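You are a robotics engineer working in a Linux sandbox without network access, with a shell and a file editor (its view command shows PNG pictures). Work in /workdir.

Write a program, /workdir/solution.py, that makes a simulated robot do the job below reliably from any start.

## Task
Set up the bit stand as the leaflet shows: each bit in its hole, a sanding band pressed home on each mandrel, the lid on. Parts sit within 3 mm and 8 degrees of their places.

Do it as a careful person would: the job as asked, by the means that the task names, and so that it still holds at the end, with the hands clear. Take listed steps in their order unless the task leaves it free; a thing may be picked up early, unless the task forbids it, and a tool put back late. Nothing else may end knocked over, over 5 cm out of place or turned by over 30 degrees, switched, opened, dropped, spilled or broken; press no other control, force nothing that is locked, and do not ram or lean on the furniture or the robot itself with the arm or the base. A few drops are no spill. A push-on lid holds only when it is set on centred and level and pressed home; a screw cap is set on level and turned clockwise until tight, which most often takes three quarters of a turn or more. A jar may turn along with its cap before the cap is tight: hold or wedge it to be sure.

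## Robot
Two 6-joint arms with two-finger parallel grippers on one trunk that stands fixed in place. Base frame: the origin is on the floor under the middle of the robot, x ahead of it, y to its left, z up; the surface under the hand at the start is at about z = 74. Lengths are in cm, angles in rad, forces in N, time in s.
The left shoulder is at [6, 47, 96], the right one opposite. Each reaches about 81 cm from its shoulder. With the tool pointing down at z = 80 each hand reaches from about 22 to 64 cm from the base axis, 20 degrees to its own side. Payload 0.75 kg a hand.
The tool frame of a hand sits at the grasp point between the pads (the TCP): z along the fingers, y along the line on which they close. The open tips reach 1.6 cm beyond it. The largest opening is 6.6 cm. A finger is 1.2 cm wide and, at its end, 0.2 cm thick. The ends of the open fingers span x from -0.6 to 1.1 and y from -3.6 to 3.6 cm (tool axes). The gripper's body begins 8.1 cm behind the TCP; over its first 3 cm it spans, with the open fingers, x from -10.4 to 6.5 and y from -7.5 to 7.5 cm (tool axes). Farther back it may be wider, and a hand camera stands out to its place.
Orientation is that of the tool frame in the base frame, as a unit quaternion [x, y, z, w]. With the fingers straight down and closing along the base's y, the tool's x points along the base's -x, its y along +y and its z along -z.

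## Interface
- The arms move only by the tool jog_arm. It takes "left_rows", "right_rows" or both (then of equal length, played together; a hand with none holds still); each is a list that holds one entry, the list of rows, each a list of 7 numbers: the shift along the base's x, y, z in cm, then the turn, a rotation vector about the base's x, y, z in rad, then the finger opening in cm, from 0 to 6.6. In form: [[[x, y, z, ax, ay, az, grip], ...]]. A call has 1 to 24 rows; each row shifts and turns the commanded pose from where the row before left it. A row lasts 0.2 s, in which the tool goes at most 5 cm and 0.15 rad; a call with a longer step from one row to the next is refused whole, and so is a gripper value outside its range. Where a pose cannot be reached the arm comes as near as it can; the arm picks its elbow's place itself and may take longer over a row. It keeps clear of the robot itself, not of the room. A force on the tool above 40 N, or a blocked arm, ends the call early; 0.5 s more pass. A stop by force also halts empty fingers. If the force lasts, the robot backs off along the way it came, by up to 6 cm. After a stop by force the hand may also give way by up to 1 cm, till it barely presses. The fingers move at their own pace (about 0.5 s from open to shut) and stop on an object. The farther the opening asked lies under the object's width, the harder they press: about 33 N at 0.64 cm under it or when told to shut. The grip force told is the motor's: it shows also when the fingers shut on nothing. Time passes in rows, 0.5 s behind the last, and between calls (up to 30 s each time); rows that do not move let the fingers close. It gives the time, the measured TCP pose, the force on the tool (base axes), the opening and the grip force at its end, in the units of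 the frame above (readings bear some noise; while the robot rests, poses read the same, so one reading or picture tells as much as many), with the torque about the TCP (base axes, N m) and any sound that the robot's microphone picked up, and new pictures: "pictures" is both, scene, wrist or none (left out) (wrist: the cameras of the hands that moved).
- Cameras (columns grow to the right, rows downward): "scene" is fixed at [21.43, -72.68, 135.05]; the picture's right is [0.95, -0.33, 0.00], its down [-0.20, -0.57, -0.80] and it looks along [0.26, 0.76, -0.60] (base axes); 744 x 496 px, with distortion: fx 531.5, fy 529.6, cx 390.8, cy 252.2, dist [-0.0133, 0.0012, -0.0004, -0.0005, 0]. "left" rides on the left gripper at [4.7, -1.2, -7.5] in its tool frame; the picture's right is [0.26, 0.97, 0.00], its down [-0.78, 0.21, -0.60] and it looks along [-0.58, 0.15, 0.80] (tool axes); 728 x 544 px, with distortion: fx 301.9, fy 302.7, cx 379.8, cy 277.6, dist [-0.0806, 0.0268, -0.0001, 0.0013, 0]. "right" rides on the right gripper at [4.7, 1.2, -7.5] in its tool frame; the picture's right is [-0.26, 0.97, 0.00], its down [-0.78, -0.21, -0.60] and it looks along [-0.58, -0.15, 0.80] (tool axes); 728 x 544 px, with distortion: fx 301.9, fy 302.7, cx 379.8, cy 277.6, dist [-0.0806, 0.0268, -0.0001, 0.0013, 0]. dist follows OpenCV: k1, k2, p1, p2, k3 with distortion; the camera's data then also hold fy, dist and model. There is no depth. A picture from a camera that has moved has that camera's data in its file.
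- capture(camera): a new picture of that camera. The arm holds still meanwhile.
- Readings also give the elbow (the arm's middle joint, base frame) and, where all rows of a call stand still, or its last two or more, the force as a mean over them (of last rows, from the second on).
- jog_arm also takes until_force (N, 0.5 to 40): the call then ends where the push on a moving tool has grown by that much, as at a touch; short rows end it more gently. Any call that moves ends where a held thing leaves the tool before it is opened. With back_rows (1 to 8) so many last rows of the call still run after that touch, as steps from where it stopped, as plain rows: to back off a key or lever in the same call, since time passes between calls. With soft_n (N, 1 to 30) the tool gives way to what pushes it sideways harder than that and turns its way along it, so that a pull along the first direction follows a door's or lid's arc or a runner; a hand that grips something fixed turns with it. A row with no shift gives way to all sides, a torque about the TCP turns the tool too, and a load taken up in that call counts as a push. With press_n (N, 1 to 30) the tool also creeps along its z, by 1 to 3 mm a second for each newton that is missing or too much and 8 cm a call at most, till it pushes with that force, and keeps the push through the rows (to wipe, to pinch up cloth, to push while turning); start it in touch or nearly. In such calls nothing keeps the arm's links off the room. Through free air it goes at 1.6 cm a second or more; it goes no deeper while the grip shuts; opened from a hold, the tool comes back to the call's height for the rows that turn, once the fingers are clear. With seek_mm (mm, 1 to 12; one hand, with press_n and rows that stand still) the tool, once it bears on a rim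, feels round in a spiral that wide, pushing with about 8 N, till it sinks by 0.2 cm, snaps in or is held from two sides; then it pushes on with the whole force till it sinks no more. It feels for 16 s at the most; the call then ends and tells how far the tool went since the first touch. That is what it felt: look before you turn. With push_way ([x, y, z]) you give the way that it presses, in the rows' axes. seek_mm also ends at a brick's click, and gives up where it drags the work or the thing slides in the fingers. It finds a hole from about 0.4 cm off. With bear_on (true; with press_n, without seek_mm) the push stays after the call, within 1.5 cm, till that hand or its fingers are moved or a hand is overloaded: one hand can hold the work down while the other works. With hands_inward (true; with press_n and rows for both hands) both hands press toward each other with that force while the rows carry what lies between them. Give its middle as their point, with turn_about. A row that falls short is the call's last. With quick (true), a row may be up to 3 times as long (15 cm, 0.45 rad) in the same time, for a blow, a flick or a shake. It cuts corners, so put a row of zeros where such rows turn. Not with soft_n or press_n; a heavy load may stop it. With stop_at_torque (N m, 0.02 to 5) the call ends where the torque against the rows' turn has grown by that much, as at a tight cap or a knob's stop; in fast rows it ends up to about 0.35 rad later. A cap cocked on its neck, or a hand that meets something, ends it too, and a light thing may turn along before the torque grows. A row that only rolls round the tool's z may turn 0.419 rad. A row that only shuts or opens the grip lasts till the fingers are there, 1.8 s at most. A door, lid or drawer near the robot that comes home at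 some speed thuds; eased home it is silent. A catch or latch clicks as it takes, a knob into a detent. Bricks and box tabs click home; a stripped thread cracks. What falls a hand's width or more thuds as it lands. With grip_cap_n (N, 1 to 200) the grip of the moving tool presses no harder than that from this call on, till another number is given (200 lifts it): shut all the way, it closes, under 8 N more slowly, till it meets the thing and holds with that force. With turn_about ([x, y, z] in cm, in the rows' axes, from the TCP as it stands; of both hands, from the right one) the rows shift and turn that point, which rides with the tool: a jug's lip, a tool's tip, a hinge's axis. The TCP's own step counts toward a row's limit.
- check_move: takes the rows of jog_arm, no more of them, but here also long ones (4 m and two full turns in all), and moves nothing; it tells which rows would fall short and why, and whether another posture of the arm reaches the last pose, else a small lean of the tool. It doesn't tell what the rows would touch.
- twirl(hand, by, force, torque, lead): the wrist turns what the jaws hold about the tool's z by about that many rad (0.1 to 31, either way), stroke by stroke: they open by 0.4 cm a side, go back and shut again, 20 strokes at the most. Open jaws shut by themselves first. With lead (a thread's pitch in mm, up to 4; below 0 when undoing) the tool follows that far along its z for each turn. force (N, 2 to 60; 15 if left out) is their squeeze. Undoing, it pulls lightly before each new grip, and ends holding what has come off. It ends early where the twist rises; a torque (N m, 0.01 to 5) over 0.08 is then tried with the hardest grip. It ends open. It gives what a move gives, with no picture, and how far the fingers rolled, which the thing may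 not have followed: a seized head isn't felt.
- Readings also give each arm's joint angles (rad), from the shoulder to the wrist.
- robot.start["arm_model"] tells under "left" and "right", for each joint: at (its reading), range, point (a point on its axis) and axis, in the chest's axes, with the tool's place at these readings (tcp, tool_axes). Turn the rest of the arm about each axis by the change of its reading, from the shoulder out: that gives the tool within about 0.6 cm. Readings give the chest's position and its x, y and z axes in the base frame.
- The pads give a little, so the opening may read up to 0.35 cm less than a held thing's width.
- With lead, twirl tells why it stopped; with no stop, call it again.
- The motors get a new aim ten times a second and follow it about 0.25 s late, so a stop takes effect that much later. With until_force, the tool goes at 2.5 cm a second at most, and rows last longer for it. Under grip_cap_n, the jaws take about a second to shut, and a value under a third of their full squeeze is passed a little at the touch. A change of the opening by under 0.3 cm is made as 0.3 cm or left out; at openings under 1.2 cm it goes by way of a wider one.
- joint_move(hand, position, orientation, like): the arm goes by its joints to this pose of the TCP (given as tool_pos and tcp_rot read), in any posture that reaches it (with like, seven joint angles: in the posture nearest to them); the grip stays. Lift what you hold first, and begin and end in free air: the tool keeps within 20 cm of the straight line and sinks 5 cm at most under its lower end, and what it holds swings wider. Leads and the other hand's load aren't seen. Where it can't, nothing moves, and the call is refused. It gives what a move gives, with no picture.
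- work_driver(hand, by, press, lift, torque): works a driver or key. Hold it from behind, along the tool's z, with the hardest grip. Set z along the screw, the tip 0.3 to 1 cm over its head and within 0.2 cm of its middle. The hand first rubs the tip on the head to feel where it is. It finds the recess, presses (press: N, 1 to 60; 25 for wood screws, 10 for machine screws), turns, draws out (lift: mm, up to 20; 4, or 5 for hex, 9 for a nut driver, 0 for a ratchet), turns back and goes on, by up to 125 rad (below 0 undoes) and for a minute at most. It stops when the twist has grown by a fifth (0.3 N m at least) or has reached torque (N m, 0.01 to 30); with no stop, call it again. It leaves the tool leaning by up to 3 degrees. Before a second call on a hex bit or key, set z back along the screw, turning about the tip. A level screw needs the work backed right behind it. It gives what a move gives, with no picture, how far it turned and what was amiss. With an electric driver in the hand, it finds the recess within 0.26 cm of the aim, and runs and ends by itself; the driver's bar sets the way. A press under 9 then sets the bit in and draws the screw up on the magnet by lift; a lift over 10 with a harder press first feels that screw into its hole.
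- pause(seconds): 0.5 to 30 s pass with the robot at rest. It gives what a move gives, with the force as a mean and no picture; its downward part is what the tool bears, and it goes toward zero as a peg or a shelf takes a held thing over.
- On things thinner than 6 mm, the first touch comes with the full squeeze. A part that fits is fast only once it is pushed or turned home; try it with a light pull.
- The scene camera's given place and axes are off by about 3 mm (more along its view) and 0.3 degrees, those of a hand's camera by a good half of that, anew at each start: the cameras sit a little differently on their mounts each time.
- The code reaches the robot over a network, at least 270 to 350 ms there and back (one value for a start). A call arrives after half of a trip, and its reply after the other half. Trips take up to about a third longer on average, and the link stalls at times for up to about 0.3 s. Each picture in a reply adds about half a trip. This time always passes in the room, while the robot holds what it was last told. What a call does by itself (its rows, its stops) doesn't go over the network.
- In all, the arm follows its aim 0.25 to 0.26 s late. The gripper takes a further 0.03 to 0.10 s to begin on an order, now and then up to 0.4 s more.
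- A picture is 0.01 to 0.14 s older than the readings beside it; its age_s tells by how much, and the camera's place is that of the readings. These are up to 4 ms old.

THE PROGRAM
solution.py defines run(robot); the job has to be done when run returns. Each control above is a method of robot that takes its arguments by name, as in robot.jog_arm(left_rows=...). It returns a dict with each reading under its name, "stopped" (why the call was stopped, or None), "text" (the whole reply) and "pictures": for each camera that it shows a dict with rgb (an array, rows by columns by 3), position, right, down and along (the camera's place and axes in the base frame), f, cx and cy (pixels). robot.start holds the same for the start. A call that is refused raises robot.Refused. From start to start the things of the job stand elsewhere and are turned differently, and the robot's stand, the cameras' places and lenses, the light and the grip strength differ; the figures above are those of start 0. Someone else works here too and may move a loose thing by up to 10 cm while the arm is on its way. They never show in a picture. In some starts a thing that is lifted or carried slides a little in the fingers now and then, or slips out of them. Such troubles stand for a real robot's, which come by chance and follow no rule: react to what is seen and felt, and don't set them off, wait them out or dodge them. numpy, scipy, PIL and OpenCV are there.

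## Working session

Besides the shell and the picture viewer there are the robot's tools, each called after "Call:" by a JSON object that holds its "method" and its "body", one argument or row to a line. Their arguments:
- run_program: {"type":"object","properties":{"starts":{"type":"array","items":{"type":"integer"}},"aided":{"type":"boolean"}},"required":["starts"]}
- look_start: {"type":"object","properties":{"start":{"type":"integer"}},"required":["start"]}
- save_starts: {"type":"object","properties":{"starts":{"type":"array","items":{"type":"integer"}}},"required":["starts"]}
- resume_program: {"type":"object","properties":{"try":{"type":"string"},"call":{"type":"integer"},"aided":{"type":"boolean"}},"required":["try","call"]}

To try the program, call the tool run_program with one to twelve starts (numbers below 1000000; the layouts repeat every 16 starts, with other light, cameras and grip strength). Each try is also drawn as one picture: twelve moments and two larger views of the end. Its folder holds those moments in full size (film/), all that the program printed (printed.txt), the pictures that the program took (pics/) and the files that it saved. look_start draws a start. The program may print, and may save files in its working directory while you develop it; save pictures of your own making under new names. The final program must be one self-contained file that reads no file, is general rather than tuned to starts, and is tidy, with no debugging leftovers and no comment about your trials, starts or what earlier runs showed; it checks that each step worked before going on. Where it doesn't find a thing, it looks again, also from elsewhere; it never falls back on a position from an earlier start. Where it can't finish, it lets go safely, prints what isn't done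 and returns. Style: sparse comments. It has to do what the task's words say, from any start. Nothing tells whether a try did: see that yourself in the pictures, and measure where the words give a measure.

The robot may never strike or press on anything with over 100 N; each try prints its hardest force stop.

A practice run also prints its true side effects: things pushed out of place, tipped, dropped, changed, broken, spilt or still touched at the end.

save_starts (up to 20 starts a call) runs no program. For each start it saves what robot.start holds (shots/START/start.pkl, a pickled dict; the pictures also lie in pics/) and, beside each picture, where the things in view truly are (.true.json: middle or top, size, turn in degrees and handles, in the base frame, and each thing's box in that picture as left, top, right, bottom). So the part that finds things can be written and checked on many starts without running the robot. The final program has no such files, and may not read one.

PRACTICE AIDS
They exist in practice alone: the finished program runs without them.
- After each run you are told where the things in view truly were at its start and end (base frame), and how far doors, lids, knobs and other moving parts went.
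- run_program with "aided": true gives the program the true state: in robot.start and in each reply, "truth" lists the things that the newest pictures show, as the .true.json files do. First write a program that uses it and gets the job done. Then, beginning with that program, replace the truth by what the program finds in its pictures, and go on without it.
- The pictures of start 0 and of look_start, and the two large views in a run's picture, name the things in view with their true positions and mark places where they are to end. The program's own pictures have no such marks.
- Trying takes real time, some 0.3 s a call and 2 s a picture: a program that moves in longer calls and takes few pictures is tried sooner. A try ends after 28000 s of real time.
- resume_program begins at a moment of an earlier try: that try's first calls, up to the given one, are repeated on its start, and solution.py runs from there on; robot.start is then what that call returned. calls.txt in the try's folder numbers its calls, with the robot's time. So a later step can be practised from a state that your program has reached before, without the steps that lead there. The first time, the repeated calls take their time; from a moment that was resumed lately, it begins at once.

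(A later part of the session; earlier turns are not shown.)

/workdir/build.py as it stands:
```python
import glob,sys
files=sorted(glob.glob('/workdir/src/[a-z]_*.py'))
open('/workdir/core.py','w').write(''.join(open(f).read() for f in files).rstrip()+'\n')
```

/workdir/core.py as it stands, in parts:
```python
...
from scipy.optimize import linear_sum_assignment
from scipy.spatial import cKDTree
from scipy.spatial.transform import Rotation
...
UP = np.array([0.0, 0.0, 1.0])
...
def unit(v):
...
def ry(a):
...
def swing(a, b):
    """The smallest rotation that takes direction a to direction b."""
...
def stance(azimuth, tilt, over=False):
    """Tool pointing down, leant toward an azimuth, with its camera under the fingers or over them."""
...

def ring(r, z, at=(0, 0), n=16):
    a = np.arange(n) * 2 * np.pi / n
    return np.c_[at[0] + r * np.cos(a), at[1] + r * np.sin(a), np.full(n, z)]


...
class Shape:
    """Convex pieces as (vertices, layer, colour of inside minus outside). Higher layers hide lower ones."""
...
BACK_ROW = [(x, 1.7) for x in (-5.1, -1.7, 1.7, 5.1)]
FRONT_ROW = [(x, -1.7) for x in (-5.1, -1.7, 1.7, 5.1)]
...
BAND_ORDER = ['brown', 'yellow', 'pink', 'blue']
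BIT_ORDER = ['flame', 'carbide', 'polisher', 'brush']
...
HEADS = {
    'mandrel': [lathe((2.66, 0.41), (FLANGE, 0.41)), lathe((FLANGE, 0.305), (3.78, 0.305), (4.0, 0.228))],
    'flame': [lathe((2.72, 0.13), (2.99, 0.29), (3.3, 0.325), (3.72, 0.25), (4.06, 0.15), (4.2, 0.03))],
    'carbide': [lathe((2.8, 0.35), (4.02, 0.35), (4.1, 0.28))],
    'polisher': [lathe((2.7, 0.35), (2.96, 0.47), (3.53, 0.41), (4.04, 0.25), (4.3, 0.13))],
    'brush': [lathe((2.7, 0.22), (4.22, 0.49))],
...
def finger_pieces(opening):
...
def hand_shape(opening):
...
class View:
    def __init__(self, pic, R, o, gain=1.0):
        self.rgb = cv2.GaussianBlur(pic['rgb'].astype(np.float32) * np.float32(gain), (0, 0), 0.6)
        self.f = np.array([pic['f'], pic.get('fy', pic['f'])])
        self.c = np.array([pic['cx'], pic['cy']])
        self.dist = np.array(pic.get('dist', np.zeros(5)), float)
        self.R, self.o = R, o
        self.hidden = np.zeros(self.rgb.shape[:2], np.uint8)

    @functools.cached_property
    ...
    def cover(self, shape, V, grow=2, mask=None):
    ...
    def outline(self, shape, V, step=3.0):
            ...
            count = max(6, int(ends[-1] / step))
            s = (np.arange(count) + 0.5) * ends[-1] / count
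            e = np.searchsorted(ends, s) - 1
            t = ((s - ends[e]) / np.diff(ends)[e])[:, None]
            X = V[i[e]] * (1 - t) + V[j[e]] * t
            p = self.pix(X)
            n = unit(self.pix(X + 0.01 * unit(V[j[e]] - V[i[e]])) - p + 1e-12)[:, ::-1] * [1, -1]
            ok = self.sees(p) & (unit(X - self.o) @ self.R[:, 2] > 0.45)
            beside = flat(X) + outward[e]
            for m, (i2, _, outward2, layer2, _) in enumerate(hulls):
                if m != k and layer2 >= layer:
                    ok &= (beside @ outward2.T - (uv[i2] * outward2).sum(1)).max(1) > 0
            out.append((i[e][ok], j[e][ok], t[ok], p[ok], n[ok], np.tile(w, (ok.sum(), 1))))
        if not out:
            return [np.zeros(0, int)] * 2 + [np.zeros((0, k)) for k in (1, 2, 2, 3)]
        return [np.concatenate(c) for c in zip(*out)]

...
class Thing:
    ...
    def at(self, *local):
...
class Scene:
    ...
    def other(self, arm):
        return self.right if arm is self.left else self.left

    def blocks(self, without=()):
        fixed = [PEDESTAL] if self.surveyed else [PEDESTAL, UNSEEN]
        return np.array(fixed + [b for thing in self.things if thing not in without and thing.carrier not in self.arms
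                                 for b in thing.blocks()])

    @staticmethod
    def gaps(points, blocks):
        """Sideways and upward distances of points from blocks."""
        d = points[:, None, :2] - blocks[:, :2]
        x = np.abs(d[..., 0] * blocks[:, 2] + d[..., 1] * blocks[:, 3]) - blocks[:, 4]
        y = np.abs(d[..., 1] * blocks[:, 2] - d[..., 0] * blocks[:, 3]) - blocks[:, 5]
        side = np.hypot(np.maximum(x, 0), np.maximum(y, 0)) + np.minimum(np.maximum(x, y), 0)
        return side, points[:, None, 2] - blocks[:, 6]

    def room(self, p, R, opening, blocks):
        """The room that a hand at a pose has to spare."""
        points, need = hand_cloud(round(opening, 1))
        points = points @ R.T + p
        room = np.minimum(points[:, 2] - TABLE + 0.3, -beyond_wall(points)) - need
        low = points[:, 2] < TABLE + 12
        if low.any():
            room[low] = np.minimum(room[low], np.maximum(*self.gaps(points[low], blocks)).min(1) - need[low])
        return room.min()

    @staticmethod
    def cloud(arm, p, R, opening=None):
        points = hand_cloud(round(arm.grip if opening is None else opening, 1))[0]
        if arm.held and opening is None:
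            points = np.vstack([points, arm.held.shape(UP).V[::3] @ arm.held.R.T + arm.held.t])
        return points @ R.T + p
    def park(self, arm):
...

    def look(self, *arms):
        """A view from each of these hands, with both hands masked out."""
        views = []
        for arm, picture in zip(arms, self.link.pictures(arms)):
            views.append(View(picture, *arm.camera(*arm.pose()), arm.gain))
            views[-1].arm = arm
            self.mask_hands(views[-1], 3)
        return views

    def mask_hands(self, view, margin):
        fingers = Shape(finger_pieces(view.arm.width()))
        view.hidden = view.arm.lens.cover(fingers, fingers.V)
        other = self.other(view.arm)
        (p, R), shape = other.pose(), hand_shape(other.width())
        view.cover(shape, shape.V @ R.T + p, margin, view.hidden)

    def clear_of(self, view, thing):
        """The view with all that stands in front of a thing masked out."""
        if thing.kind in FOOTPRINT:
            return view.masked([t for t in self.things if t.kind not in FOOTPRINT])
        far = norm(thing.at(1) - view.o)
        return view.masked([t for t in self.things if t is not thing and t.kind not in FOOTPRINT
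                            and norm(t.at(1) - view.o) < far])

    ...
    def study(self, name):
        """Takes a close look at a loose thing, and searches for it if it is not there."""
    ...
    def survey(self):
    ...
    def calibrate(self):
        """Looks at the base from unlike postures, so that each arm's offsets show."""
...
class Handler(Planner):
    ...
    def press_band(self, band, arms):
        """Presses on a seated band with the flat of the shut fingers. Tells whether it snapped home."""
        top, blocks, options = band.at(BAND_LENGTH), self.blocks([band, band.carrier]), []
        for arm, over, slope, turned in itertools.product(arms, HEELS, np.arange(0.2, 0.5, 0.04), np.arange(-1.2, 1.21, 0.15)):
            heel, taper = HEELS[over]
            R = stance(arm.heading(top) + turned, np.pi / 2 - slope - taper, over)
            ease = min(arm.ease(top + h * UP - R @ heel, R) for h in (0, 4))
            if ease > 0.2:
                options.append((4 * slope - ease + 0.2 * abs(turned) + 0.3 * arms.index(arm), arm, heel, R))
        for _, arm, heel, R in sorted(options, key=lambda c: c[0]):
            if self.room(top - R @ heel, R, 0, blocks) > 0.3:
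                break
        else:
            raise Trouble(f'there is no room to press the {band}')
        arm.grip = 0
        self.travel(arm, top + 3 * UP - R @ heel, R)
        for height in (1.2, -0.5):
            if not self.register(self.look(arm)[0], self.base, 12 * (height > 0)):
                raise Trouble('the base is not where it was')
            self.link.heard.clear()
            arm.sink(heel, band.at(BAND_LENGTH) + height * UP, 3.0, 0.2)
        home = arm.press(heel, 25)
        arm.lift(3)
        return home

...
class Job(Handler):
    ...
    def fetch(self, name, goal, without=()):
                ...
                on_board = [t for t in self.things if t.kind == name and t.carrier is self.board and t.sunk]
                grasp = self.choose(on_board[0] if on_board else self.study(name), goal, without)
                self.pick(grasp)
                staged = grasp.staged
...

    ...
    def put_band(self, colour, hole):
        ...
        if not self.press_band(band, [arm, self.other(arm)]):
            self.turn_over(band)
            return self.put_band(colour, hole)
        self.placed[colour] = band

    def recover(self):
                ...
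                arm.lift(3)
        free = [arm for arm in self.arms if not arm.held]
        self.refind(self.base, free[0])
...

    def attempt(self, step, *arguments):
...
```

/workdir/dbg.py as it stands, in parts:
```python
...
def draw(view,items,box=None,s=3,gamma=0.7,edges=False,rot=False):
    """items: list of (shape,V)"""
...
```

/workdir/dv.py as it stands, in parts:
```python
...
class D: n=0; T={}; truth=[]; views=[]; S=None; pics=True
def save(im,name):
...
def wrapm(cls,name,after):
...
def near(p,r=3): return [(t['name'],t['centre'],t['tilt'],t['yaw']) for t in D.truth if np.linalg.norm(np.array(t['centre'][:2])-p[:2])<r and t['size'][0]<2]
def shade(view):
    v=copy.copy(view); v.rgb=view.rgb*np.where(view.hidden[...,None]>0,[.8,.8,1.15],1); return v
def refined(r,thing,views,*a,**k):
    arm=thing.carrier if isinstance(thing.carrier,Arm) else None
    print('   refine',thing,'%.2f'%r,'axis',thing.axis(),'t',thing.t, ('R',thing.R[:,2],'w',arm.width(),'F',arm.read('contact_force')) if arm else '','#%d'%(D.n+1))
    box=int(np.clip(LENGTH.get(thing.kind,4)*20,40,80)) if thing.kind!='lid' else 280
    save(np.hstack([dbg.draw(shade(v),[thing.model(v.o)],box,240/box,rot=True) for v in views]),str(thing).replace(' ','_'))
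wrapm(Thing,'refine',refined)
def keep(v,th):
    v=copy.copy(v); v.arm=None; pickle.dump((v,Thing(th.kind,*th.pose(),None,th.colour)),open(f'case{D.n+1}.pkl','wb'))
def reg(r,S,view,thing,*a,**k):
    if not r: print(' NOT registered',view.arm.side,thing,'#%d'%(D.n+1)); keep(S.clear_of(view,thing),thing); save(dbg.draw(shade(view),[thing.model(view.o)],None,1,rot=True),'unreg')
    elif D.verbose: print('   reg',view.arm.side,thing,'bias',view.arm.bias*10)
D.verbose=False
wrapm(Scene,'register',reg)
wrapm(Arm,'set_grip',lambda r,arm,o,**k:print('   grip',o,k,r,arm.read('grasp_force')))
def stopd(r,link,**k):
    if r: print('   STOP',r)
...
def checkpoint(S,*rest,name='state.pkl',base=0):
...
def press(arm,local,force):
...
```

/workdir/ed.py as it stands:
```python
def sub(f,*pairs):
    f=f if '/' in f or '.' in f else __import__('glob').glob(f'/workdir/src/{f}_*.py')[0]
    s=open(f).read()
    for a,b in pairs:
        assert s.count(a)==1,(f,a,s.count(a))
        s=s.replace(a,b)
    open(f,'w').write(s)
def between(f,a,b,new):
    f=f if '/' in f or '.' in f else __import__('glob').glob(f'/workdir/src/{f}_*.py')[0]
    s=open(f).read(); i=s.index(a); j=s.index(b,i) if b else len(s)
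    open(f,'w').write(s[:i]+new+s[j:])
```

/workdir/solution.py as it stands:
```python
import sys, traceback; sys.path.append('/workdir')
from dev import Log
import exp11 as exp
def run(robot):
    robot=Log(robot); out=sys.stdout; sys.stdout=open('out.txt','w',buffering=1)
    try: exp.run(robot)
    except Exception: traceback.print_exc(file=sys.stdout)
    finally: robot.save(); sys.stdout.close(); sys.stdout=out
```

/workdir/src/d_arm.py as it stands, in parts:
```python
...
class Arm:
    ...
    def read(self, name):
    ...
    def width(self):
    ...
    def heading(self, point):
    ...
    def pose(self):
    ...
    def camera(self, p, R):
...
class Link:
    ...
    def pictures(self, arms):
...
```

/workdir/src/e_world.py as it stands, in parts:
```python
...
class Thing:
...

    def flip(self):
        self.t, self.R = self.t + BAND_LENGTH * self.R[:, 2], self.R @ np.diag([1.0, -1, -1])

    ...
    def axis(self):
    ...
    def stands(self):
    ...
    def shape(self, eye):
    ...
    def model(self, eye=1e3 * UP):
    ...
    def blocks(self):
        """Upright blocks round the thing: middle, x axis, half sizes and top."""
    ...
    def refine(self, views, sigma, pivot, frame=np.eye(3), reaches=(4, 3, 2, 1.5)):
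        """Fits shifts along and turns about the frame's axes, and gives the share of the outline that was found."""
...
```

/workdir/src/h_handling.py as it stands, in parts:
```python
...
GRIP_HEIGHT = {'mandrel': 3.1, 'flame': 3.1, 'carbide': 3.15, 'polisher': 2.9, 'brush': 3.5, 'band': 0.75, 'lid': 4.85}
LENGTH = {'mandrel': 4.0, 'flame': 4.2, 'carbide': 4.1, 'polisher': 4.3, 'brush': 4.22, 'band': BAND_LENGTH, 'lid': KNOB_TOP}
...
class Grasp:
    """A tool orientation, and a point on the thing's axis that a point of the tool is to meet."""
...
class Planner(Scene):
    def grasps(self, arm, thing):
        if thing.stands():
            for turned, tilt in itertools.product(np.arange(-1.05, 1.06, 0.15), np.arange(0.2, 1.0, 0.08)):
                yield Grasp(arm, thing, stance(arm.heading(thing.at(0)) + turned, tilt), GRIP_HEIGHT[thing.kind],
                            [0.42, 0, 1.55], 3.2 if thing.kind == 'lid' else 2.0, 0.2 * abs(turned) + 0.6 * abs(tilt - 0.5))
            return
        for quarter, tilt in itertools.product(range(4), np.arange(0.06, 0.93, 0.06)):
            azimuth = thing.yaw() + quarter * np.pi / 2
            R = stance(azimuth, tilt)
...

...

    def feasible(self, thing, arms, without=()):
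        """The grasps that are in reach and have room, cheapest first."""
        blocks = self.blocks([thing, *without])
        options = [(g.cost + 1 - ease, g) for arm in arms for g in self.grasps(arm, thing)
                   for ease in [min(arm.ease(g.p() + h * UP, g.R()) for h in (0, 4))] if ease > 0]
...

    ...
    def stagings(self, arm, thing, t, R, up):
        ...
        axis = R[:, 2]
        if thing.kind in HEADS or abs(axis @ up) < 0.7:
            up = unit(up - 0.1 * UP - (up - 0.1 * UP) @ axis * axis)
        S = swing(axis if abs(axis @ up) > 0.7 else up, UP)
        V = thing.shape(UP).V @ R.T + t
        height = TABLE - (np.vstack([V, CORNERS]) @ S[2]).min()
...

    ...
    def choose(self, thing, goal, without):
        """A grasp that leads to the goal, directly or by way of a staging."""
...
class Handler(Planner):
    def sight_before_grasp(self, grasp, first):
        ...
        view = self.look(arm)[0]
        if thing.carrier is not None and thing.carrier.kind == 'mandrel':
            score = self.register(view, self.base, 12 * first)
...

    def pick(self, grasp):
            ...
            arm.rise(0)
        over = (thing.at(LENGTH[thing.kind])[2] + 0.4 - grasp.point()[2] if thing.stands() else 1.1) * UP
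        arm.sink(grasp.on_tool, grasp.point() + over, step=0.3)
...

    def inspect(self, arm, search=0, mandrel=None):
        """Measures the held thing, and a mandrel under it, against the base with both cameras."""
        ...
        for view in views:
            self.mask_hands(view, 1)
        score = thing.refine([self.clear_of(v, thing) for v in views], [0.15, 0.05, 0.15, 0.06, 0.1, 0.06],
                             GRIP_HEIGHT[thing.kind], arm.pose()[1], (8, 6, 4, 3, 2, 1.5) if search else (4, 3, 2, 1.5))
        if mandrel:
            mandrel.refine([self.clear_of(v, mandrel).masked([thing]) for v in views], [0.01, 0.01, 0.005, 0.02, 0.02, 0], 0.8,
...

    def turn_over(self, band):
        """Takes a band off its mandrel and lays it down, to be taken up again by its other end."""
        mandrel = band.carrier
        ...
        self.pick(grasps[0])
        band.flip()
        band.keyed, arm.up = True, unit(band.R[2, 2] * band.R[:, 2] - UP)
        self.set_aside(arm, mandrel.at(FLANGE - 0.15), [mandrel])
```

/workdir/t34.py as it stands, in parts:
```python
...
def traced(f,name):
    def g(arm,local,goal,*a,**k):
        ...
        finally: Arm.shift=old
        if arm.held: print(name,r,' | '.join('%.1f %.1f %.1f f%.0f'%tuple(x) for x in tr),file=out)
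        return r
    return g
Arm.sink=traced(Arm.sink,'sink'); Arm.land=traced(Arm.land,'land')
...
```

View /workdir/v/a.png

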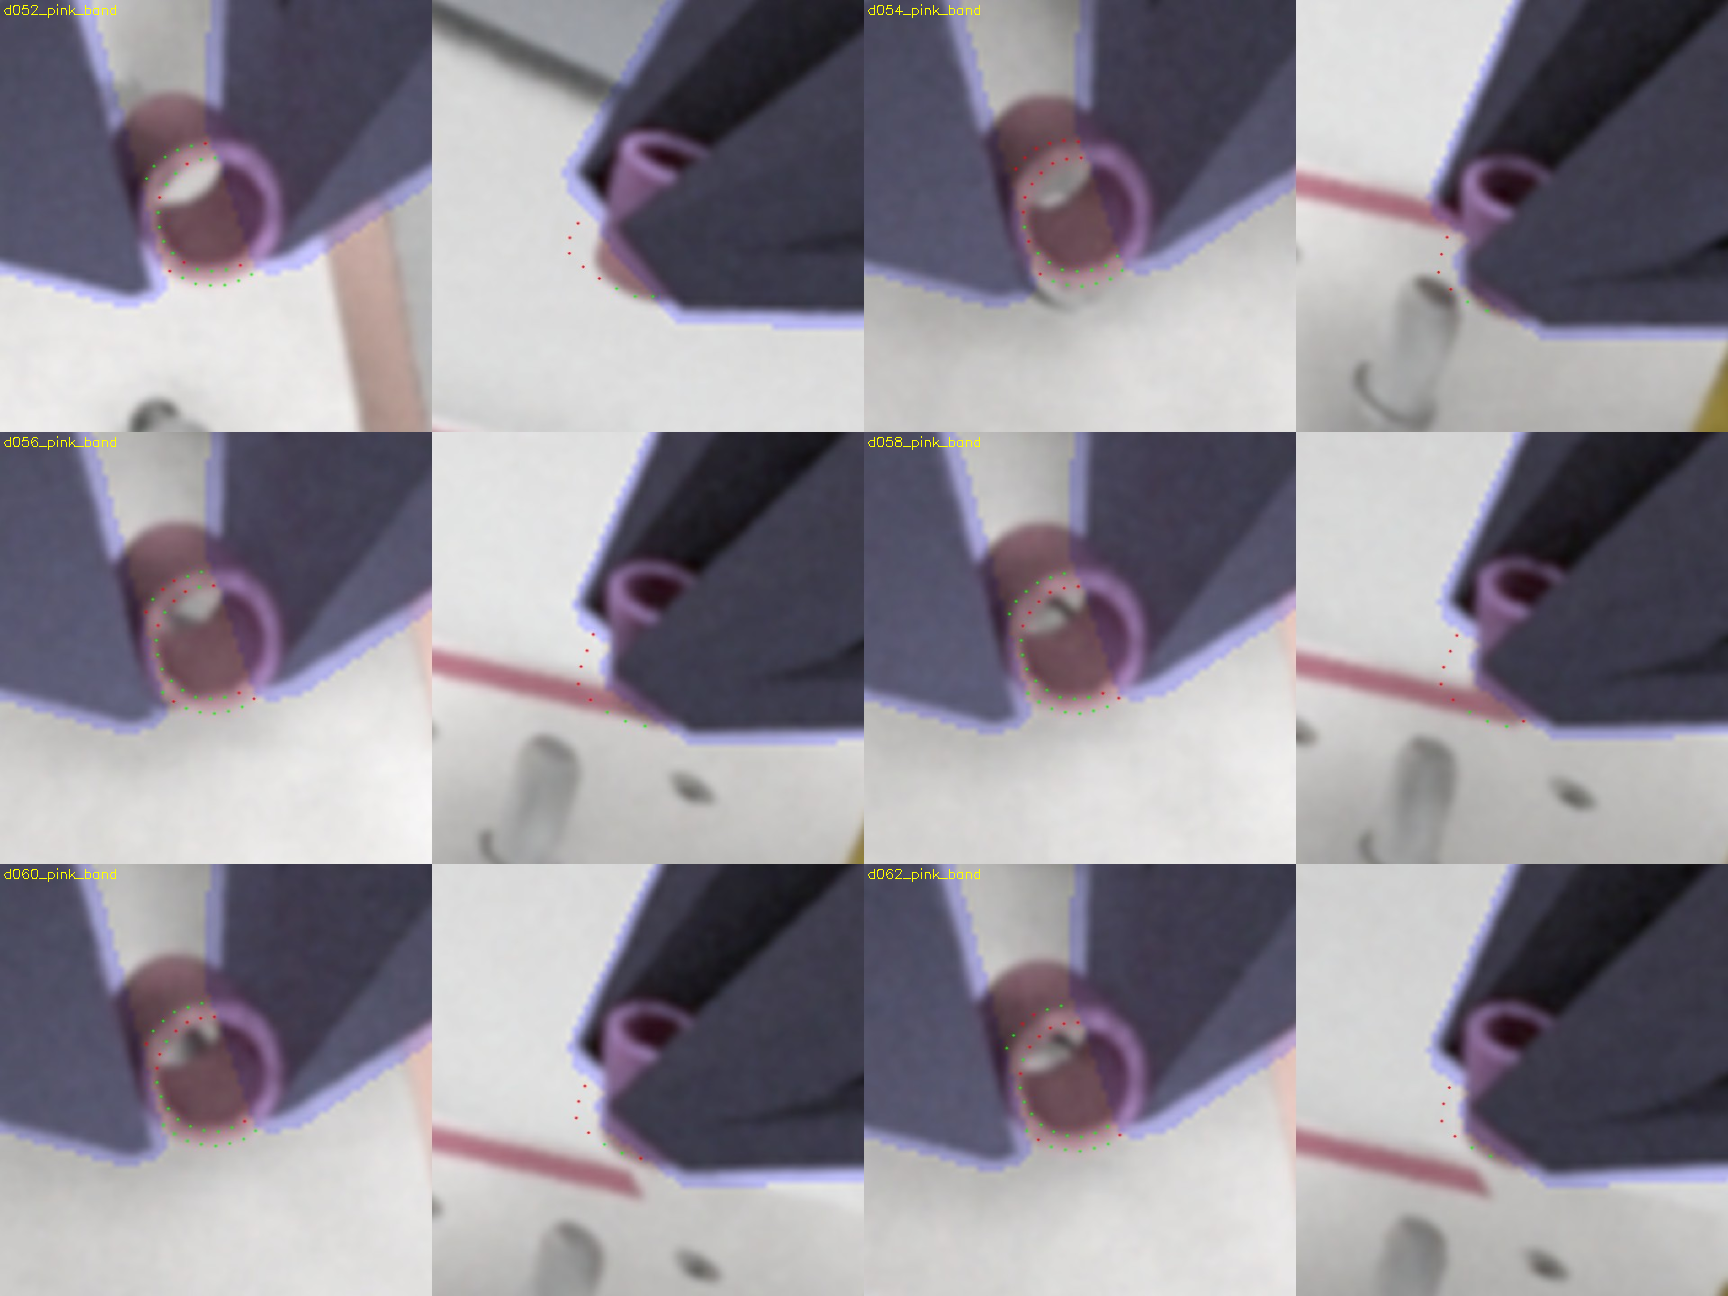

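```bash
cd /workdir && python - <<'E'
from ed import *
sub('a',("from scipy.spatial import cKDTree","from scipy.spatial import ConvexHull, cKDTree"),
("def ring(","""def crosses(eye, points, planes):
    \"\"\"Whether the lines of sight to points pass through a convex solid.\"\"\"
    a, b = planes[:, :3] @ eye + planes[:, 3], points @ planes[:, :3].T + planes[:, 3]
    share = a / (a - b + 1e-12)
    return np.where(a > 0, np.where(b > 0, 2, share), 0).max(1) < np.where((a <= 0) & (b > 0), share, 1).min(1)


def ring("""))
sub('c',("        self.hidden = np.zeros(self.rgb.shape[:2], np.uint8)\n","        self.hidden, self.solids = np.zeros(self.rgb.shape[:2], np.uint8), []\n"),
("""            beside = flat(X)""","""            for planes in self.solids:
                ok &= ~crosses(self.o, X, planes)
            beside = flat(X)"""))
between('g',"    def look(self","    def clear_of",'''    def look(self, *arms):
        """A view from each of these hands, with both hands masked out."""
        views = []
        for arm, picture in zip(arms, self.link.pictures(arms)):
            view = View(picture, *arm.camera(*arm.pose()), arm.gain)
            fingers, other = Shape(finger_pieces(arm.width())), self.other(arm)
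            (p, R), hand = other.pose(), hand_shape(other.width())
            view.arm, view.hidden = arm, view.cover(hand, hand.V @ R.T + p, 3, arm.lens.cover(fingers, fingers.V))
            views.append(view)
        return views

    @staticmethod
    def peer(view, arm):
        """Lifts a view's masks, so that only what lies behind this arm's fingers is hidden."""
        p, R = arm.pose()
        view.hidden = np.zeros_like(view.hidden)
        view.solids = [ConvexHull(V @ R.T + p).equations - [0, 0, 0, 0.02 if view.arm is arm else 0.05]
                       for V, _, _ in finger_pieces(arm.width())]

''')
sub('h',("            self.mask_hands(view, 1)\n","            self.peer(view, arm)\n"),
("""        score = thing.refine([self.clear_of(v, thing) for v in views], [0.15, 0.05, 0.15, 0.06, 0.1, 0.06],
                             GRIP_HEIGHT[thing.kind], arm.pose()[1], (8, 6, 4, 3, 2, 1.5) if search else (4, 3, 2, 1.5))
""","""        score = self.measure_hold(arm, [self.clear_of(v, thing) for v in views])
"""),
("    def inspect(","""    @staticmethod
    def measure_hold(arm, views):
        \"\"\"Fits the held thing where it should be, and from other guesses if it has slid.\"\"\"
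        thing, fits = arm.held, []
        t, R, pivot = thing.t, thing.R, GRIP_HEIGHT[thing.kind]
        for angle, slid in [(0, 0), (0, 0)] + list(itertools.product((0, -0.2, 0.2, -0.45, 0.45), (0, -0.3, 0.3))):
            thing.R = ry(angle) @ R
            thing.t = t + pivot * R[:, 2] + (slid - pivot) * thing.R[:, 2]
            score = thing.refine(views, [0.15, 0.03, 0.15, 0.04, 0.1, 0.04], pivot, arm.pose()[1],
                                 (8, 6, 4, 3, 2, 1.5) if fits else (4, 3, 2, 1.5))
            fits.append((score - 0.1 * (abs(angle) + abs(slid)), thing.t, thing.R))
            if len(fits) > 1 and max(f[0] for f in fits) > 0.8:
                break
        thing.score, thing.t, thing.R = max(fits, key=lambda f: f[0])
        return thing.score

    def inspect("""),
("""        if thing.stands():
            for turned, tilt in itertools.product(np.arange(-1.05, 1.06, 0.15), np.arange(0.2, 1.0, 0.08)):
                yield Grasp(arm, thing, stance(arm.heading(thing.at(0)) + turned, tilt), GRIP_HEIGHT[thing.kind],
                            [0.42, 0, 1.55], 3.2 if thing.kind == 'lid' else 2.0, 0.2 * abs(turned) + 0.6 * abs(tilt - 0.5))
            return""","""        if thing.stands():
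            inverted = thing.axis()[2] < 0
            height, best = (0.5, 0.8) if inverted else (GRIP_HEIGHT[thing.kind], 0.5)
            for turned, tilt in itertools.product(np.arange(-1.05, 1.06, 0.15), np.arange(0.2, 1.0, 0.08)):
                yield Grasp(arm, thing, stance(arm.heading(thing.at(0)) + turned, tilt, inverted), height, [0.42 - 0.12 * inverted, 0, 1.55],
                            3.2 if thing.kind == 'lid' else 2.0, 0.2 * abs(turned) + 0.6 * abs(tilt - best))
            return"""),
("""        if thing.kind in HEADS or abs(axis @ up) < 0.7:
            up = unit(up - 0.1 * UP - (up - 0.1 * UP) @ axis * axis)
        S = swing(axis if abs(axis @ up) > 0.7 else up, UP)
""","""        S = swing(axis, UP)
        if thing.kind in HEADS or axis @ up < 0.7:
            S = swing(up - 0.3 * UP - (up - 0.3 * UP) @ axis * axis, UP)
"""),
("""    def feasible(self, thing, arms, without=()):""","""    def feasible(self, thing, arms):"""),
("        blocks = self.blocks([thing, *without])\n        options","        blocks = self.blocks([thing, thing.carrier] if thing.on('mandrel') else [thing])\n        options"),
("        if thing.carrier is not None and thing.carrier.kind == 'mandrel':","        if thing.on('mandrel'):"),
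("        over = (thing.at(LENGTH[thing.kind])[2] + 0.4","        over = (thing.model()[1][:, 2].max() + 0.4"),
)
between('h',"\n    def turn_over","\n\n# ----","") if False else None
s=open('src/h_handling.py').read(); i=s.index("\n    def turn_over"); open('src/h_handling.py','w').write(s[:i]+"\n\n")
sub('e',("    def flip(self):","""    def on(self, kind):
        return isinstance(self.carrier, Thing) and self.carrier.kind == kind

    def flip(self):"""))
sub('i',("""                grasp = self.choose(on_board[0] if on_board else self.study(name), goal, without)
""","""                on_board += [t for t in self.things if t.colour == name and t.on('mandrel')]
                grasp = self.choose(on_board[0] if on_board else self.study(name), goal, without)
"""),("            self.turn_over(band)\n","            band.flip()\n            band.keyed = True\n"),
("""        free = [arm""","""            if arm.held:
                self.park(arm)
        free = [arm"""))
between('dv.py',"def refined(","def keep(",'''def refined(r,thing,views,*a,**k):
    arm=thing.carrier if isinstance(thing.carrier,Arm) else None
    if arm and not k.get('final'): return
    print('   refine',thing,'%.2f'%r,'axis',thing.axis(),'t',thing.t, ('R',thing.R[:,2],'w',arm.width(),'true',[x[1:3] for x in near(thing.at(LENGTH[thing.kind]/2),.8) if x[1][2]>thing.at(0)[2]+.3]) if arm else '','#%d'%(D.n+1))
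    box=int(np.clip(LENGTH.get(thing.kind,4)*20,40,80)) if thing.kind!='lid' else 280
    save(np.hstack([dbg.draw(shade(v),[thing.model(v.o)],box,200/box,rot=True) for v in views]),str(thing).replace(' ','_'))
wrapm(Thing,'refine',refined)
_mh=Handler.measure_hold
def mh(arm,views):
    th=arm.held; vs=[copy.copy(v) for v in views]
    for v in vs: v.arm=None; v.__dict__.pop('tints',None); v.rgb=v.rgb.astype(np.float16)
    if D.cases: pickle.dump((vs,th.kind,th.colour,th.t,th.R,arm.pose(),D.truth),open(f'hold{D.n+1}.pkl','wb'))
    r=_mh(arm,views); refined(r,th,views,final=True); return r
Handler.measure_hold=staticmethod(mh); D.cases=False
''')
E
python build.py; cat dbg.py; df -h . | tail -1; du -sh runs
```

```text
import cv2, numpy as np
def draw(view,items,box=None,s=3,gamma=0.7,edges=False,rot=False):
    """items: list of (shape,V)"""
    h,w=view.hidden.shape
    P=[view.outline(sh,V,3.0) for sh,V in items]
    if box is None: box=(0,0,w,h)
    elif np.isscalar(box):
        c=np.mean([view.pix(V).mean(0) for sh,V in items],0); box=[int(v) for v in (c[0]-box,c[1]-box,c[0]+box,c[1]+box)]
    x0,y0,x1,y1=box
    M=np.array([[s,0,-x0*s+(s-1)/2],[0,s,-y0*s+(s-1)/2]],float)
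    im=cv2.warpAffine((255*np.clip(view.rgb/255,0,1)**gamma).astype(np.uint8)[:,:,::-1],M,(int((x1-x0)*s),int((y1-y0)*s)),flags=cv2.INTER_CUBIC)
    for i,j,t,p,n,wv in P:
        if not len(p): continue
        sh,c=view.edges(p,n,wv,2)
        for q,a,b,nn in zip(p,sh,c,n):
            cv2.circle(im,tuple(np.rint((M@[*q,1])*8).astype(int).tolist()),7,(0,255,0) if b>0.3 and abs(a)<0.8 else (0,0,255),-1,cv2.LINE_AA,3)
    return im[::-1,::-1].copy() if rot else im
/dev/vda        252G  4.7G   77G   6% /
3.2G	runs
```

Call:
{"method": "resume_program", "body": {
  "try": "026_start13",
  "call": 283,
  "aided": true
}}

```text
start 13: the program ran to its end; ended at 1617 s after 574 calls; force stops 0; side effects: fb band3 is still touched; picture: runs/041_start13/film.png
truly, at the start (base frame, cm): bit stand base middle [48.9, 5.2, 75.3], turned 37.0 degrees; ceramic flame bit middle [54.2, 25.0, 77.1], turned -86.0 degrees; silicone polisher bit middle [50.4, 21.1, 77.2], turned -86.0 degrees; nylon brush bit middle [53.8, 28.6, 77.1], turned -86.0 degrees; band mandrel middle [49.9, 28.3, 77.0], turned -86.0 degrees; band mandrel middle [50.2, 24.7, 77.0], turned -86.0 degrees; band mandrel middle [53.6, 32.2, 77.0], turned -86.0 degrees; band mandrel middle [54.5, 21.4, 77.0], turned -86.0 degrees; bit stand lid middle [55.2, -33.1, 77.7], turned 103.0 degrees; brown sanding band middle [50.2, -7.3, 74.4], turned 3.0 degrees; yellow sanding band middle [33.1, -17.6, 74.4], turned 8.0 degrees; pink sanding band middle [60.4, -8.5, 74.4], turned 17.0 degrees; blue sanding band middle [36.5, -36.0, 74.4], turned -180.0 degrees; bit board middle [52.0, 26.6, 75.2], turned -86.0 degrees; band board middle [52.7, -27.9, 74.6], turned -94.0 degrees
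truly, at the end (base frame, cm): bit stand base middle [48.8, 5.3, 75.3], turned 38.0 degrees; ceramic flame bit middle [54.1, 24.9, 77.1], turned -86.0 degrees; carbide barrel bit middle [49.6, 31.8, 77.0], turned -86.0 degrees; silicone polisher bit middle [50.4, 21.0, 77.1], turned -86.0 degrees; nylon brush bit middle [53.8, 28.5, 77.1], turned -86.0 degrees; band mandrel middle [51.8, 9.8, 77.0], turned -135.0 degrees; band mandrel middle [49.1, 7.7, 77.0], turned -100.0 degrees; bit stand lid middle [55.2, -33.1, 77.7], turned 103.0 degrees; pink sanding band middle [49.0, 7.6, 78.3], turned 139.0 degrees; blue sanding band middle [51.3, 10.0, 82.4], turned -25.0 degrees; bit board middle [52.0, 26.5, 75.2], turned -86.0 degrees; bit stand leaflet middle [75.1, 4.3, 87.3], turned -84.0 degrees; band board middle [52.7, -27.9, 74.6], turned -94.0 degrees
```

```bash
cd /workdir && grep -vE "refine [a-z ]* [0-9.]* axis .*\]  #|lift|sink|grip" runs/041_start13/out.txt | sed 's/array//g' | cut -c1-190 | tail -60
```

```text
   SOUND ['heard: snap']
   pressed True right tilt 1.15 under free 1.9 [4, 3, 6, 6, 9, 11, 2] lat [2.8, 3.9]
end [([43.8, 3.4, 78.3], 2, -28.0)] [([48.9, 5.2, 75.3], 0, 37.0)] cpu 5
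===== yellow
   chose yellow band right direct tilt 0.90 open 1.9 at [ 33.38 -18.2   74.4 ] call 133
   refine yellow band 0.96 axis [0.   0.01 1.  ] t [0.05 0.01 1.92] ('R', ([ 0.63,  0.  , -0.78]), 'w', 0.7, 'true', [([46.2, 5.4, 82.3], 1)]) #30
   refine yellow band 0.94 axis [0.   0.02 1.  ] t [0.05 0.02 1.92] ('R', ([ 0.63, -0.01, -0.77]), 'w', 0.7, 'true', [([46.6, 5.5, 80.9], 1)]) #32
   SOUND ['heard: snap']
   pressed True right tilt 1.00 over free 2.5 [5, 4, 7, 6, 9, 3] lat [1.5, 2.9]
end [([46.5, 5.4, 78.3], 3, 143.0)] [([48.9, 5.2, 75.3], 0, 37.0)] cpu 2
===== pink
   chose pink band right staged tilt 0.60 open 2.4 at [60.66 -9.15 74.4 ] call 226
   chose pink band right direct tilt 0.84 open 1.9 at [45.26 -9.18 74.4 ] call 265
   refine pink band 0.90 axis [-0.01  0.02  1.  ] t [-0.01  0.03  1.91] ('R', ([ 0.67, -0.01, -0.74]), 'w', 0.7, 'true', [([49.1, 7.7, 82.5], 1)]) #48
   refine pink band 0.84 axis [-0.    0.04  1.  ] t [-0.02  0.04  1.9 ] ('R', ([ 0.68, -0.02, -0.73]), 'w', 0.7, 'true', [([49.1, 7.7, 80.7], 1)]) #50
   refine pink band 0.82 axis [-0.01  0.02  1.  ] t [-0.01  0.03  1.9 ] ('R', ([ 0.67, -0.01, -0.74]), 'w', 0.74, 'true', [([49.1, 7.8, 80.8], 1)]) #52
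   SOUND ['heard: snap']
   pressed True right tilt 0.98 over free 2.2 [7, 7, 6] lat [1.4, 1.3]
end [([49.1, 7.5, 78.3], 3, 138.0)] [([48.9, 5.2, 75.3], 0, 37.0)] cpu 3
===== blue
   chose blue band right direct tilt 0.72 open 1.9 at [ 36.68 -36.59  74.4 ] call 404
   refine blue band 0.91 axis [0.01 0.   1.  ] t [-0.13 -0.    1.86] ('R', ([ 0.75,  0.  , -0.66]), 'w', 0.7, 'true', [([51.5, 9.6, 82.3], 179)]) #61
   refine blue band 0.91 axis [-0. -0.  1.] t [-0.11  0.01  1.83] ('R', ([ 0.75,  0.  , -0.66]), 'w', 0.7, 'true', [([51.8, 9.8, 80.8], 179)]) #63
   pressed False left tilt 1.14 under free 2.4 [5, 6, 6, 9, 10, 10, 13, 15, 15, 18, 22, 21, 26, 0] lat [1.4, 0.2]
   chose blue band left staged tilt 0.84 open 2.0 at [51.84  9.81 79.04] call 506
   chose blue band left direct tilt 0.72 open 1.9 at [41.15 20.06 74.4 ] call 545
   refine blue band 0.91 axis [-0.01 -0.02  1.  ] t [-0.05  0.01  1.71] ('R', ([ 0.73, -0.01, -0.68]), 'w', 0.7, 'true', [([51.3, 10.0, 82.4], 2)]) #72
Traceback (most recent call last):
  File "solution.py", line 6, in run
    try: exp.run(robot)
         ~~~~~~~^^^^^^^
  File "/workdir/exp11.py", line 7, in run
    S.attempt(S.put_band,c,hole)
    ~~~~~~~~~^^^^^^^^^^^^^^^^^^^
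  File "/workdir/core.py", line 1639, in attempt
    return step(*arguments)
  File "/workdir/core.py", line 1616, in put_band
    return self.put_band(colour, hole)
           ~~~~~~~~~~~~~^^^^^^^^^^^^^^
  File "/workdir/core.py", line 1612, in put_band
    self.sleeve(arm, mandrel)
    ~~~~~~~~~~~^^^^^^^^^^^^^^
  File "/workdir/core.py", line 1538, in sleeve
    self.inspect(arm, 12, mandrel)
    ~~~~~~~~~~~~^^^^^^^^^^^^^^^^^^
  File "/workdir/core.py", line 1487, in inspect
    mandrel.refine([self.clear_of(v, mandrel).masked([thing]) for v in views], [0.01, 0.01, 0.005, 0.02, 0.02, 0], 0.8,
    ~~~~~~~~~~~~~~^^^^^^^^^^^^^^^^^^^^^^^^^^^^^^^^^^^^^^^^^^^^^^^^^^^^^^^^^^^^^^^^^^^^^^^^^^^^^^^^^^^^^^^^^^^^^^^^^^^^^
  File "/workdir/dv.py", line 12, in g
    r=f(*a,**k); after(r,*a,**k); return r
                 ~~~~~^^^^^^^^^^
  File "/workdir/dv.py", line 28, in refined
    save(np.hstack([dbg.draw(shade(v),[thing.model(v.o)],box,200/box,rot=True) for v in views]),str(thing).replace(' ','_'))
         ~~~~~~~~~^^^^^^^^^^^^^^^^^^^^^^^^^^^^^^^^^^^^^^^^^^^^^^^^^^^^^^^^^^^^^^^^^^^^^^^^^^^^^
ValueError: all the input  dimensions except for the concatenation axis must match exactly, but along dimension 0, the  at index 0 has size 400 and the  at index 1 has size 397
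```

```bash
cd /workdir && python - <<'E'
from ed import *
sub('dbg.py',("box=[int(v) for v in (c[0]-box,c[1]-box,c[0]+box,c[1]+box)]","c=np.rint(np.clip(c,-999,1999)); box=[int(v) for v in (c[0]-box,c[1]-box,c[0]+box,c[1]+box)]"))
sub('h',("home = arm.press(heel, 25)","home = arm.press(heel, 21)"))
E
cat > exp17.py <<'E'
from dv import *
def run(robot):
    S=D.S=Job(robot); t0=time.time()
    def note(*a): print('=====',*a,'call',len(robot.log),'t %.0f'%S.link.reply['time_s'],'real %.0f cpu %.0f'%(time.time()-t0,time.process_time()))
    S.calibrate(); S.survey()
    for hole in BACK_ROW: note('mandrel'); S.attempt(S.put_bit,'mandrel',hole)
    checkpoint(S,name='mandrels.pkl')
    for c,hole in zip(BAND_ORDER,BACK_ROW): note(c); S.attempt(S.put_band,c,hole)
    checkpoint(S,name='bands.pkl')
    for c,hole in zip(BIT_ORDER,FRONT_ROW): note(c); S.attempt(S.put_bit,c,hole)
    note('lid'); checkpoint(S,name='bits.pkl')
    for a in S.arms: S.park(a)
E
python build.py; sed -i 's/import exp11 as exp/import exp17 as exp/' solution.py; rm -f runs/00*/log.pkl runs/01[0-5]*/log.pkl
```

```text
(no output)
```

Call:
{"method": "run_program", "body": {
  "starts": [0,1,2,3],
  "aided": true
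}}

```text
start 0: the program ran to its end; ended at 2454 s after 1607 calls; force stops 0; side effects: none; picture: runs/042_start0/film.png
truly, at the start (base frame, cm): bit stand base middle [51.6, 4.8, 75.3], turned 120.0 degrees; ceramic flame bit middle [51.1, 24.9, 77.1], turned -92.0 degrees; carbide barrel bit middle [47.3, 32.2, 77.0], turned -92.0 degrees; silicone polisher bit middle [46.9, 21.5, 77.2], turned -92.0 degrees; nylon brush bit middle [51.1, 28.5, 77.1], turned -92.0 degrees; band mandrel middle [47.2, 28.6, 77.0], turned -92.0 degrees; band mandrel middle [47.1, 25.0, 77.0], turned -92.0 degrees; band mandrel middle [51.3, 32.1, 77.0], turned -92.0 degrees; band mandrel middle [50.9, 21.3, 77.0], turned -92.0 degrees; bit stand lid middle [49.9, -31.1, 77.7], turned -84.0 degrees; brown sanding band middle [47.4, -9.2, 74.4], turned -19.0 degrees; yellow sanding band middle [56.0, -18.5, 74.4], turned 22.0 degrees; pink sanding band middle [39.5, -38.1, 75.2], turned 148.0 degrees; blue sanding band middle [63.1, -10.9, 74.4], turned -5.0 degrees; bit board middle [49.1, 26.8, 75.2], turned -92.0 degrees; band board middle [46.9, -31.4, 74.6], turned -84.0 degrees
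truly, at the end (base frame, cm): bit stand base middle [51.6, 4.7, 75.3], turned 121.0 degrees; ceramic flame bit middle [55.7, 1.2, 77.1], turned -80.0 degrees; carbide barrel bit middle [53.9, 4.2, 77.0], turned -74.0 degrees; silicone polisher bit middle [52.2, 7.0, 77.2], turned -65.0 degrees; nylon brush bit middle [50.4, 10.0, 77.1], turned -100.0 degrees; band mandrel middle [50.9, 2.4, 77.0], turned -92.0 degrees; band mandrel middle [47.5, 8.2, 77.0], turned -116.0 degrees; band mandrel middle [49.2, 5.4, 77.0], turned -107.0 degrees; bit stand lid middle [49.9, -31.1, 77.7], turned -84.0 degrees; brown sanding band middle [52.6, -0.6, 78.3], turned 127.0 degrees; yellow sanding band middle [50.8, 2.4, 78.3], turned 133.0 degrees; pink sanding band middle [49.2, 5.5, 78.3], turned 167.0 degrees; blue sanding band middle [47.5, 8.1, 78.3], turned 124.0 degrees; band board middle [46.9, -31.4, 74.6], turned -84.0 degrees; bit board middle [48.5, 27.0, 75.2], turned -92.0 degrees

start 1: the program ran to its end; ended at 2218 s after 1380 calls; force stops 0; side effects: none; picture: runs/042_start1/film.png
truly, at the start (base frame, cm): bit stand base middle [45.7, 3.4, 75.3], turned 119.0 degrees; ceramic flame bit middle [52.6, 30.5, 77.1], turned -84.0 degrees; carbide barrel bit middle [47.8, 37.2, 77.0], turned -84.0 degrees; silicone polisher bit middle [48.9, 26.5, 77.2], turned -84.0 degrees; nylon brush bit middle [52.1, 34.1, 77.1], turned -84.0 degrees; band mandrel middle [48.2, 33.6, 77.0], turned -84.0 degrees; band mandrel middle [48.6, 30.1, 77.0], turned -84.0 degrees; band mandrel middle [51.8, 37.6, 77.0], turned -84.0 degrees; band mandrel middle [53.0, 26.9, 77.0], turned -84.0 degrees; bit stand lid middle [53.6, -24.8, 77.7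], turned 75.0 degrees; brown sanding band middle [57.4, -7.3, 74.4], turned 48.0 degrees; yellow sanding band middle [45.9, -9.4, 74.4], turned 26.0 degrees; pink sanding band middle [33.9, -7.6, 74.4], turned -2.0 degrees; blue sanding band middle [30.9, -34.2, 74.4], turned -70.0 degrees; band board middle [51.0, -21.8, 74.6], turned -90.0 degrees; bit board middle [50.4, 32.1, 75.2], turned -84.0 degrees
truly, at the end (base frame, cm): bit stand base middle [45.7, 3.4, 75.3], turned 119.0 degrees; ceramic flame bit middle [49.7, -0.2, 77.1], turned -82.0 degrees; carbide barrel bit middle [48.0, 2.8, 77.0], turned -77.0 degrees; silicone polisher bit middle [46.5, 5.7, 77.2], turned -107.0 degrees; nylon brush bit middle [44.8, 8.7, 77.1], turned -114.0 degrees; band mandrel middle [45.0, 1.1, 77.0], turned -133.0 degrees; band mandrel middle [41.8, 7.0, 77.0], turned -118.0 degrees; band mandrel middle [43.4, 4.0, 77.0], turned -115.0 degrees; bit stand lid middle [53.6, -24.8, 77.7], turned 75.0 degrees; brown sanding band middle [46.7, -2.0, 78.3], turned -2.0 degrees; yellow sanding band middle [45.0, 1.0, 78.3], turned 116.0 degrees; pink sanding band middle [43.4, 4.0, 78.3], turned 121.0 degrees; blue sanding band middle [41.7, 7.0, 78.3], turned 128.0 degrees; bit board middle [50.1, 32.1, 75.2], turned -85.0 degrees; band board middle [51.0, -21.8, 74.6], turned -90.0 degrees

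start 2: the program ran to its end; ended at 1542 s after 941 calls; force stops 0; side effects: none; picture: runs/042_start2/film.png
truly, at the start (base frame, cm): bit stand base middle [53.4, 8.6, 75.3], turned -123.0 degrees; ceramic flame bit middle [56.7, 31.0, 77.1], turned -91.0 degrees; carbide barrel bit middle [52.8, 38.3, 77.0], turned -91.0 degrees; silicone polisher bit middle [52.6, 27.5, 77.2], turned -91.0 degrees; nylon brush bit middle [56.7, 34.6, 77.1], turned -91.0 degrees; band mandrel middle [52.8, 34.7, 77.0], turned -91.0 degrees; band mandrel middle [52.7, 31.1, 77.0], turned -91.0 degrees; band mandrel middle [56.8, 38.2, 77.0], turned -91.0 degrees; band mandrel middle [56.6, 27.4, 77.0], turned -91.0 degrees; bit stand lid middle [60.1, -15.4, 77.7], turned 64.0 degrees; brown sanding band middle [39.1, -13.8, 74.4], turned -52.0 degrees; yellow sanding band middle [48.4, -38.5, 74.4], turned -68.0 degrees; pink sanding band middle [48.7, -18.6, 75.2], turned 170.0 degrees; blue sanding band middle [36.2, -7.1, 74.4], turned 115.0 degrees; band board middle [56.0, -21.8, 74.6], turned -90.0 degrees; bit board middle [54.7, 32.8, 75.2], turned -91.0 degrees
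truly, at the end (base frame, cm): bit stand base middle [53.4, 8.6, 75.3], turned -123.0 degrees; ceramic flame bit middle [55.8, 31.0, 77.1], turned -93.0 degrees; silicone polisher bit middle [51.7, 27.6, 77.1], turned -92.0 degrees; band mandrel middle [55.7, 9.2, 77.0], turned -82.0 degrees; band mandrel middle [57.7, 12.0, 77.0], turned -61.0 degrees; band mandrel middle [52.1, 3.4, 77.0], turned -119.0 degrees; band mandrel middle [54.0, 6.3, 77.0], turned -113.0 degrees; bit stand lid middle [60.1, -15.4, 77.7], turned 64.0 degrees; brown sanding band middle [57.8, 11.9, 78.3], turned -107.0 degrees; yellow sanding band middle [48.4, -38.5, 74.4], turned -68.0 degrees; pink sanding band middle [48.7, -18.6, 75.2], turned 170.0 degrees; blue sanding band middle [36.2, -7.1, 74.4], turned 115.0 degrees; bit board middle [53.9, 32.9, 75.2], turned -93.0 degrees; bit stand leaflet middle [81.8, 8.2, 87.3], turned -99.0 degrees; band board middle [56.0, -21.8, 74.6], turned -90.0 degrees

start 3: the program ran to its end; ended at 1775 s after 1082 calls; force stops 0; side effects: none; picture: runs/042_start3/film.png
truly, at the start (base frame, cm): bit stand base middle [50.9, 5.3, 75.3], turned -91.0 degrees; ceramic flame bit middle [52.2, 24.4, 77.1], turned -106.0 degrees; carbide barrel bit middle [50.4, 32.4, 77.0], turned -106.0 degrees; silicone polisher bit middle [47.4, 22.0, 77.2], turned -106.0 degrees; nylon brush bit middle [53.2, 27.9, 77.1], turned -106.0 degrees; band mandrel middle [49.4, 28.9, 77.0], turned -106.0 degrees; band mandrel middle [48.4, 25.4, 77.0], turned -106.0 degrees; band mandrel middle [54.2, 31.3, 77.0], turned -106.0 degrees; band mandrel middle [51.3, 20.9, 77.0], turned -106.0 degrees; bit stand lid middle [53.9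, -20.9, 77.7], turned 61.0 degrees; brown sanding band middle [55.2, -40.5, 74.4], turned 70.0 degrees; yellow sanding band middle [41.3, 0.1, 74.4], turned -133.0 degrees; pink sanding band middle [44.5, -7.6, 74.4], turned -68.0 degrees; blue sanding band middle [50.3, -36.0, 74.4], turned 80.0 degrees; band board middle [50.1, -25.3, 74.6], turned -95.0 degrees; bit board middle [50.8, 26.6, 75.2], turned -106.0 degrees
truly, at the end (base frame, cm): bit stand base middle [50.9, 5.3, 75.3], turned -91.0 degrees; ceramic flame bit middle [49.3, 10.4, 77.1], turned -119.0 degrees; carbide barrel bit middle [49.2, 7.0, 77.0], turned -86.0 degrees; silicone polisher bit middle [49.2, 3.6, 77.2], turned -123.0 degrees; nylon brush bit middle [49.1, 0.2, 77.1], turned -127.0 degrees; band mandrel middle [52.5, 6.9, 77.0], turned -118.0 degrees; band mandrel middle [52.6, 10.4, 77.0], turned -112.0 degrees; band mandrel middle [52.4, 0.1, 77.0], turned -97.0 degrees; band mandrel middle [52.5, 3.5, 77.0], turned -100.0 degrees; bit stand lid middle [53.9, -20.9, 77.7], turned 61.0 degrees; brown sanding band middle [52.6, 10.4, 78.3], turned 90.0 degrees; yellow sanding band middle [52.5, 6.9, 78.3], turned 69.0 degrees; pink sanding band middle [52.4, 3.4, 78.3], turned 59.0 degrees; blue sanding band middle [52.4, 0.0, 78.3], turned -19.0 degrees; bit board middle [50.3, 26.9, 75.2], turned -107.0 degrees; band board middle [50.1, -25.3, 74.6], turned -95.0 degrees
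```

```bash
cd /workdir; cat > sm.sh <<'E'
for r in runs/$1*; do echo "## $r"; grep -vE "^   (refine|lift|sink|grip|chose|SOUND)|^=====" $r/out.txt | sed 's/array//g' | cut -c1-${2:-170} | tail -${3:-25}; grep "=====" $r/out.txt | tail -1; done
E
sh sm.sh 042
```

```text
## runs/042_start0
   pressed True right tilt 1.15 under free 2.0 [5, 7, 8, 8, 10, 1] lat [1.8, 2.7]
   pressed True right tilt 1.16 under free 3.7 [4, 5, 8, 2] lat [-0.7, -0.4]
   pressed False right tilt 1.17 under free 2.1 [7, 9, 11, 13, 15, 17, 19, 21, 21, 5] lat [-0.3, -0.2]
   pressed True left tilt 1.16 under free 2.7 [4, 5, 6, 7, 8, 11, 3] lat [1.6, 0.6]
   pressed True right tilt 1.15 under free 2.3 [3, 4, 6, 6, 8, 10, 3] lat [2.3, 1.3]
===== lid call 1606 t 2443 real 1034 cpu 50
## runs/042_start1
   pressed False right tilt 1.14 under free 2.1 [4, 5, 7, 9, 10, 10, 12, 13, 17, 18, 20, 22, 1] lat [0.4, 3.3]
   pressed True right tilt 1.16 under free 3.9 [5, 6, 9, 5] lat [0.8, 1.6]
   pressed True right tilt 1.15 under free 2.7 [4, 7, 8, 9, 11, 3] lat [0.2, -0.3]
   pressed True right tilt 1.15 under free 2.9 [4, 4, 7, 7, 10, 12, 3] lat [2.3, 4.1]
   pressed True right tilt 1.16 under free 2.5 [6, 6, 8, 10, 6] lat [3.4, 3.4]
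===== lid call 1379 t 2208 real 894 cpu 39
## runs/042_start2
the right hand finds no place to look from; looking again
the right hand finds no place to look from; looking again
the fingers missed the brown band; looking again
the fingers missed the brown band; looking again
 NOT registered left base #59
 NOT registered left base #60
the base is not where it was; looking again
 NOT registered left base #75
 NOT registered left base #76
the base is not where it was; looking again
 NOT registered left base #83
 NOT registered left base #84
the base is not where it was; looking again
Traceback (most recent call last):
  File "solution.py", line 6, in run
    try: exp.run(robot)
         ~~~~~~~^^^^^^^
  File "/workdir/exp17.py", line 8, in run
    for c,hole in zip(BAND_ORDER,BACK_ROW): note(c); S.attempt(S.put_band,c,hole)
                                                     ~~~~~~~~~^^^^^^^^^^^^^^^^^^^
  File "/workdir/core.py", line 1642, in attempt
    raise Trouble('gave up')
core.Trouble: gave up
===== brown call 402 t 757 real 305 cpu 21
## runs/042_start3
the right hand finds no place to look from; looking again
   pressed True left tilt 1.15 under free 2.4 [5, 5, 7, 8, 10, 11, 4] lat [2.3, -3.1]
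   pressed True left tilt 1.16 under free 3.2 [4, 8, 8, 12, 5] lat [-1.0, 2.2]
   pressed True right tilt 1.16 under free 3.3 [5, 5, 8, 8, 8, 2] lat [3.5, 3.0]
   pressed True right tilt 1.16 under free 2.6 [6, 7, 9, 12, 4] lat [-0.1, 3.0]
===== lid call 1081 t 1765 real 733 cpu 40
```

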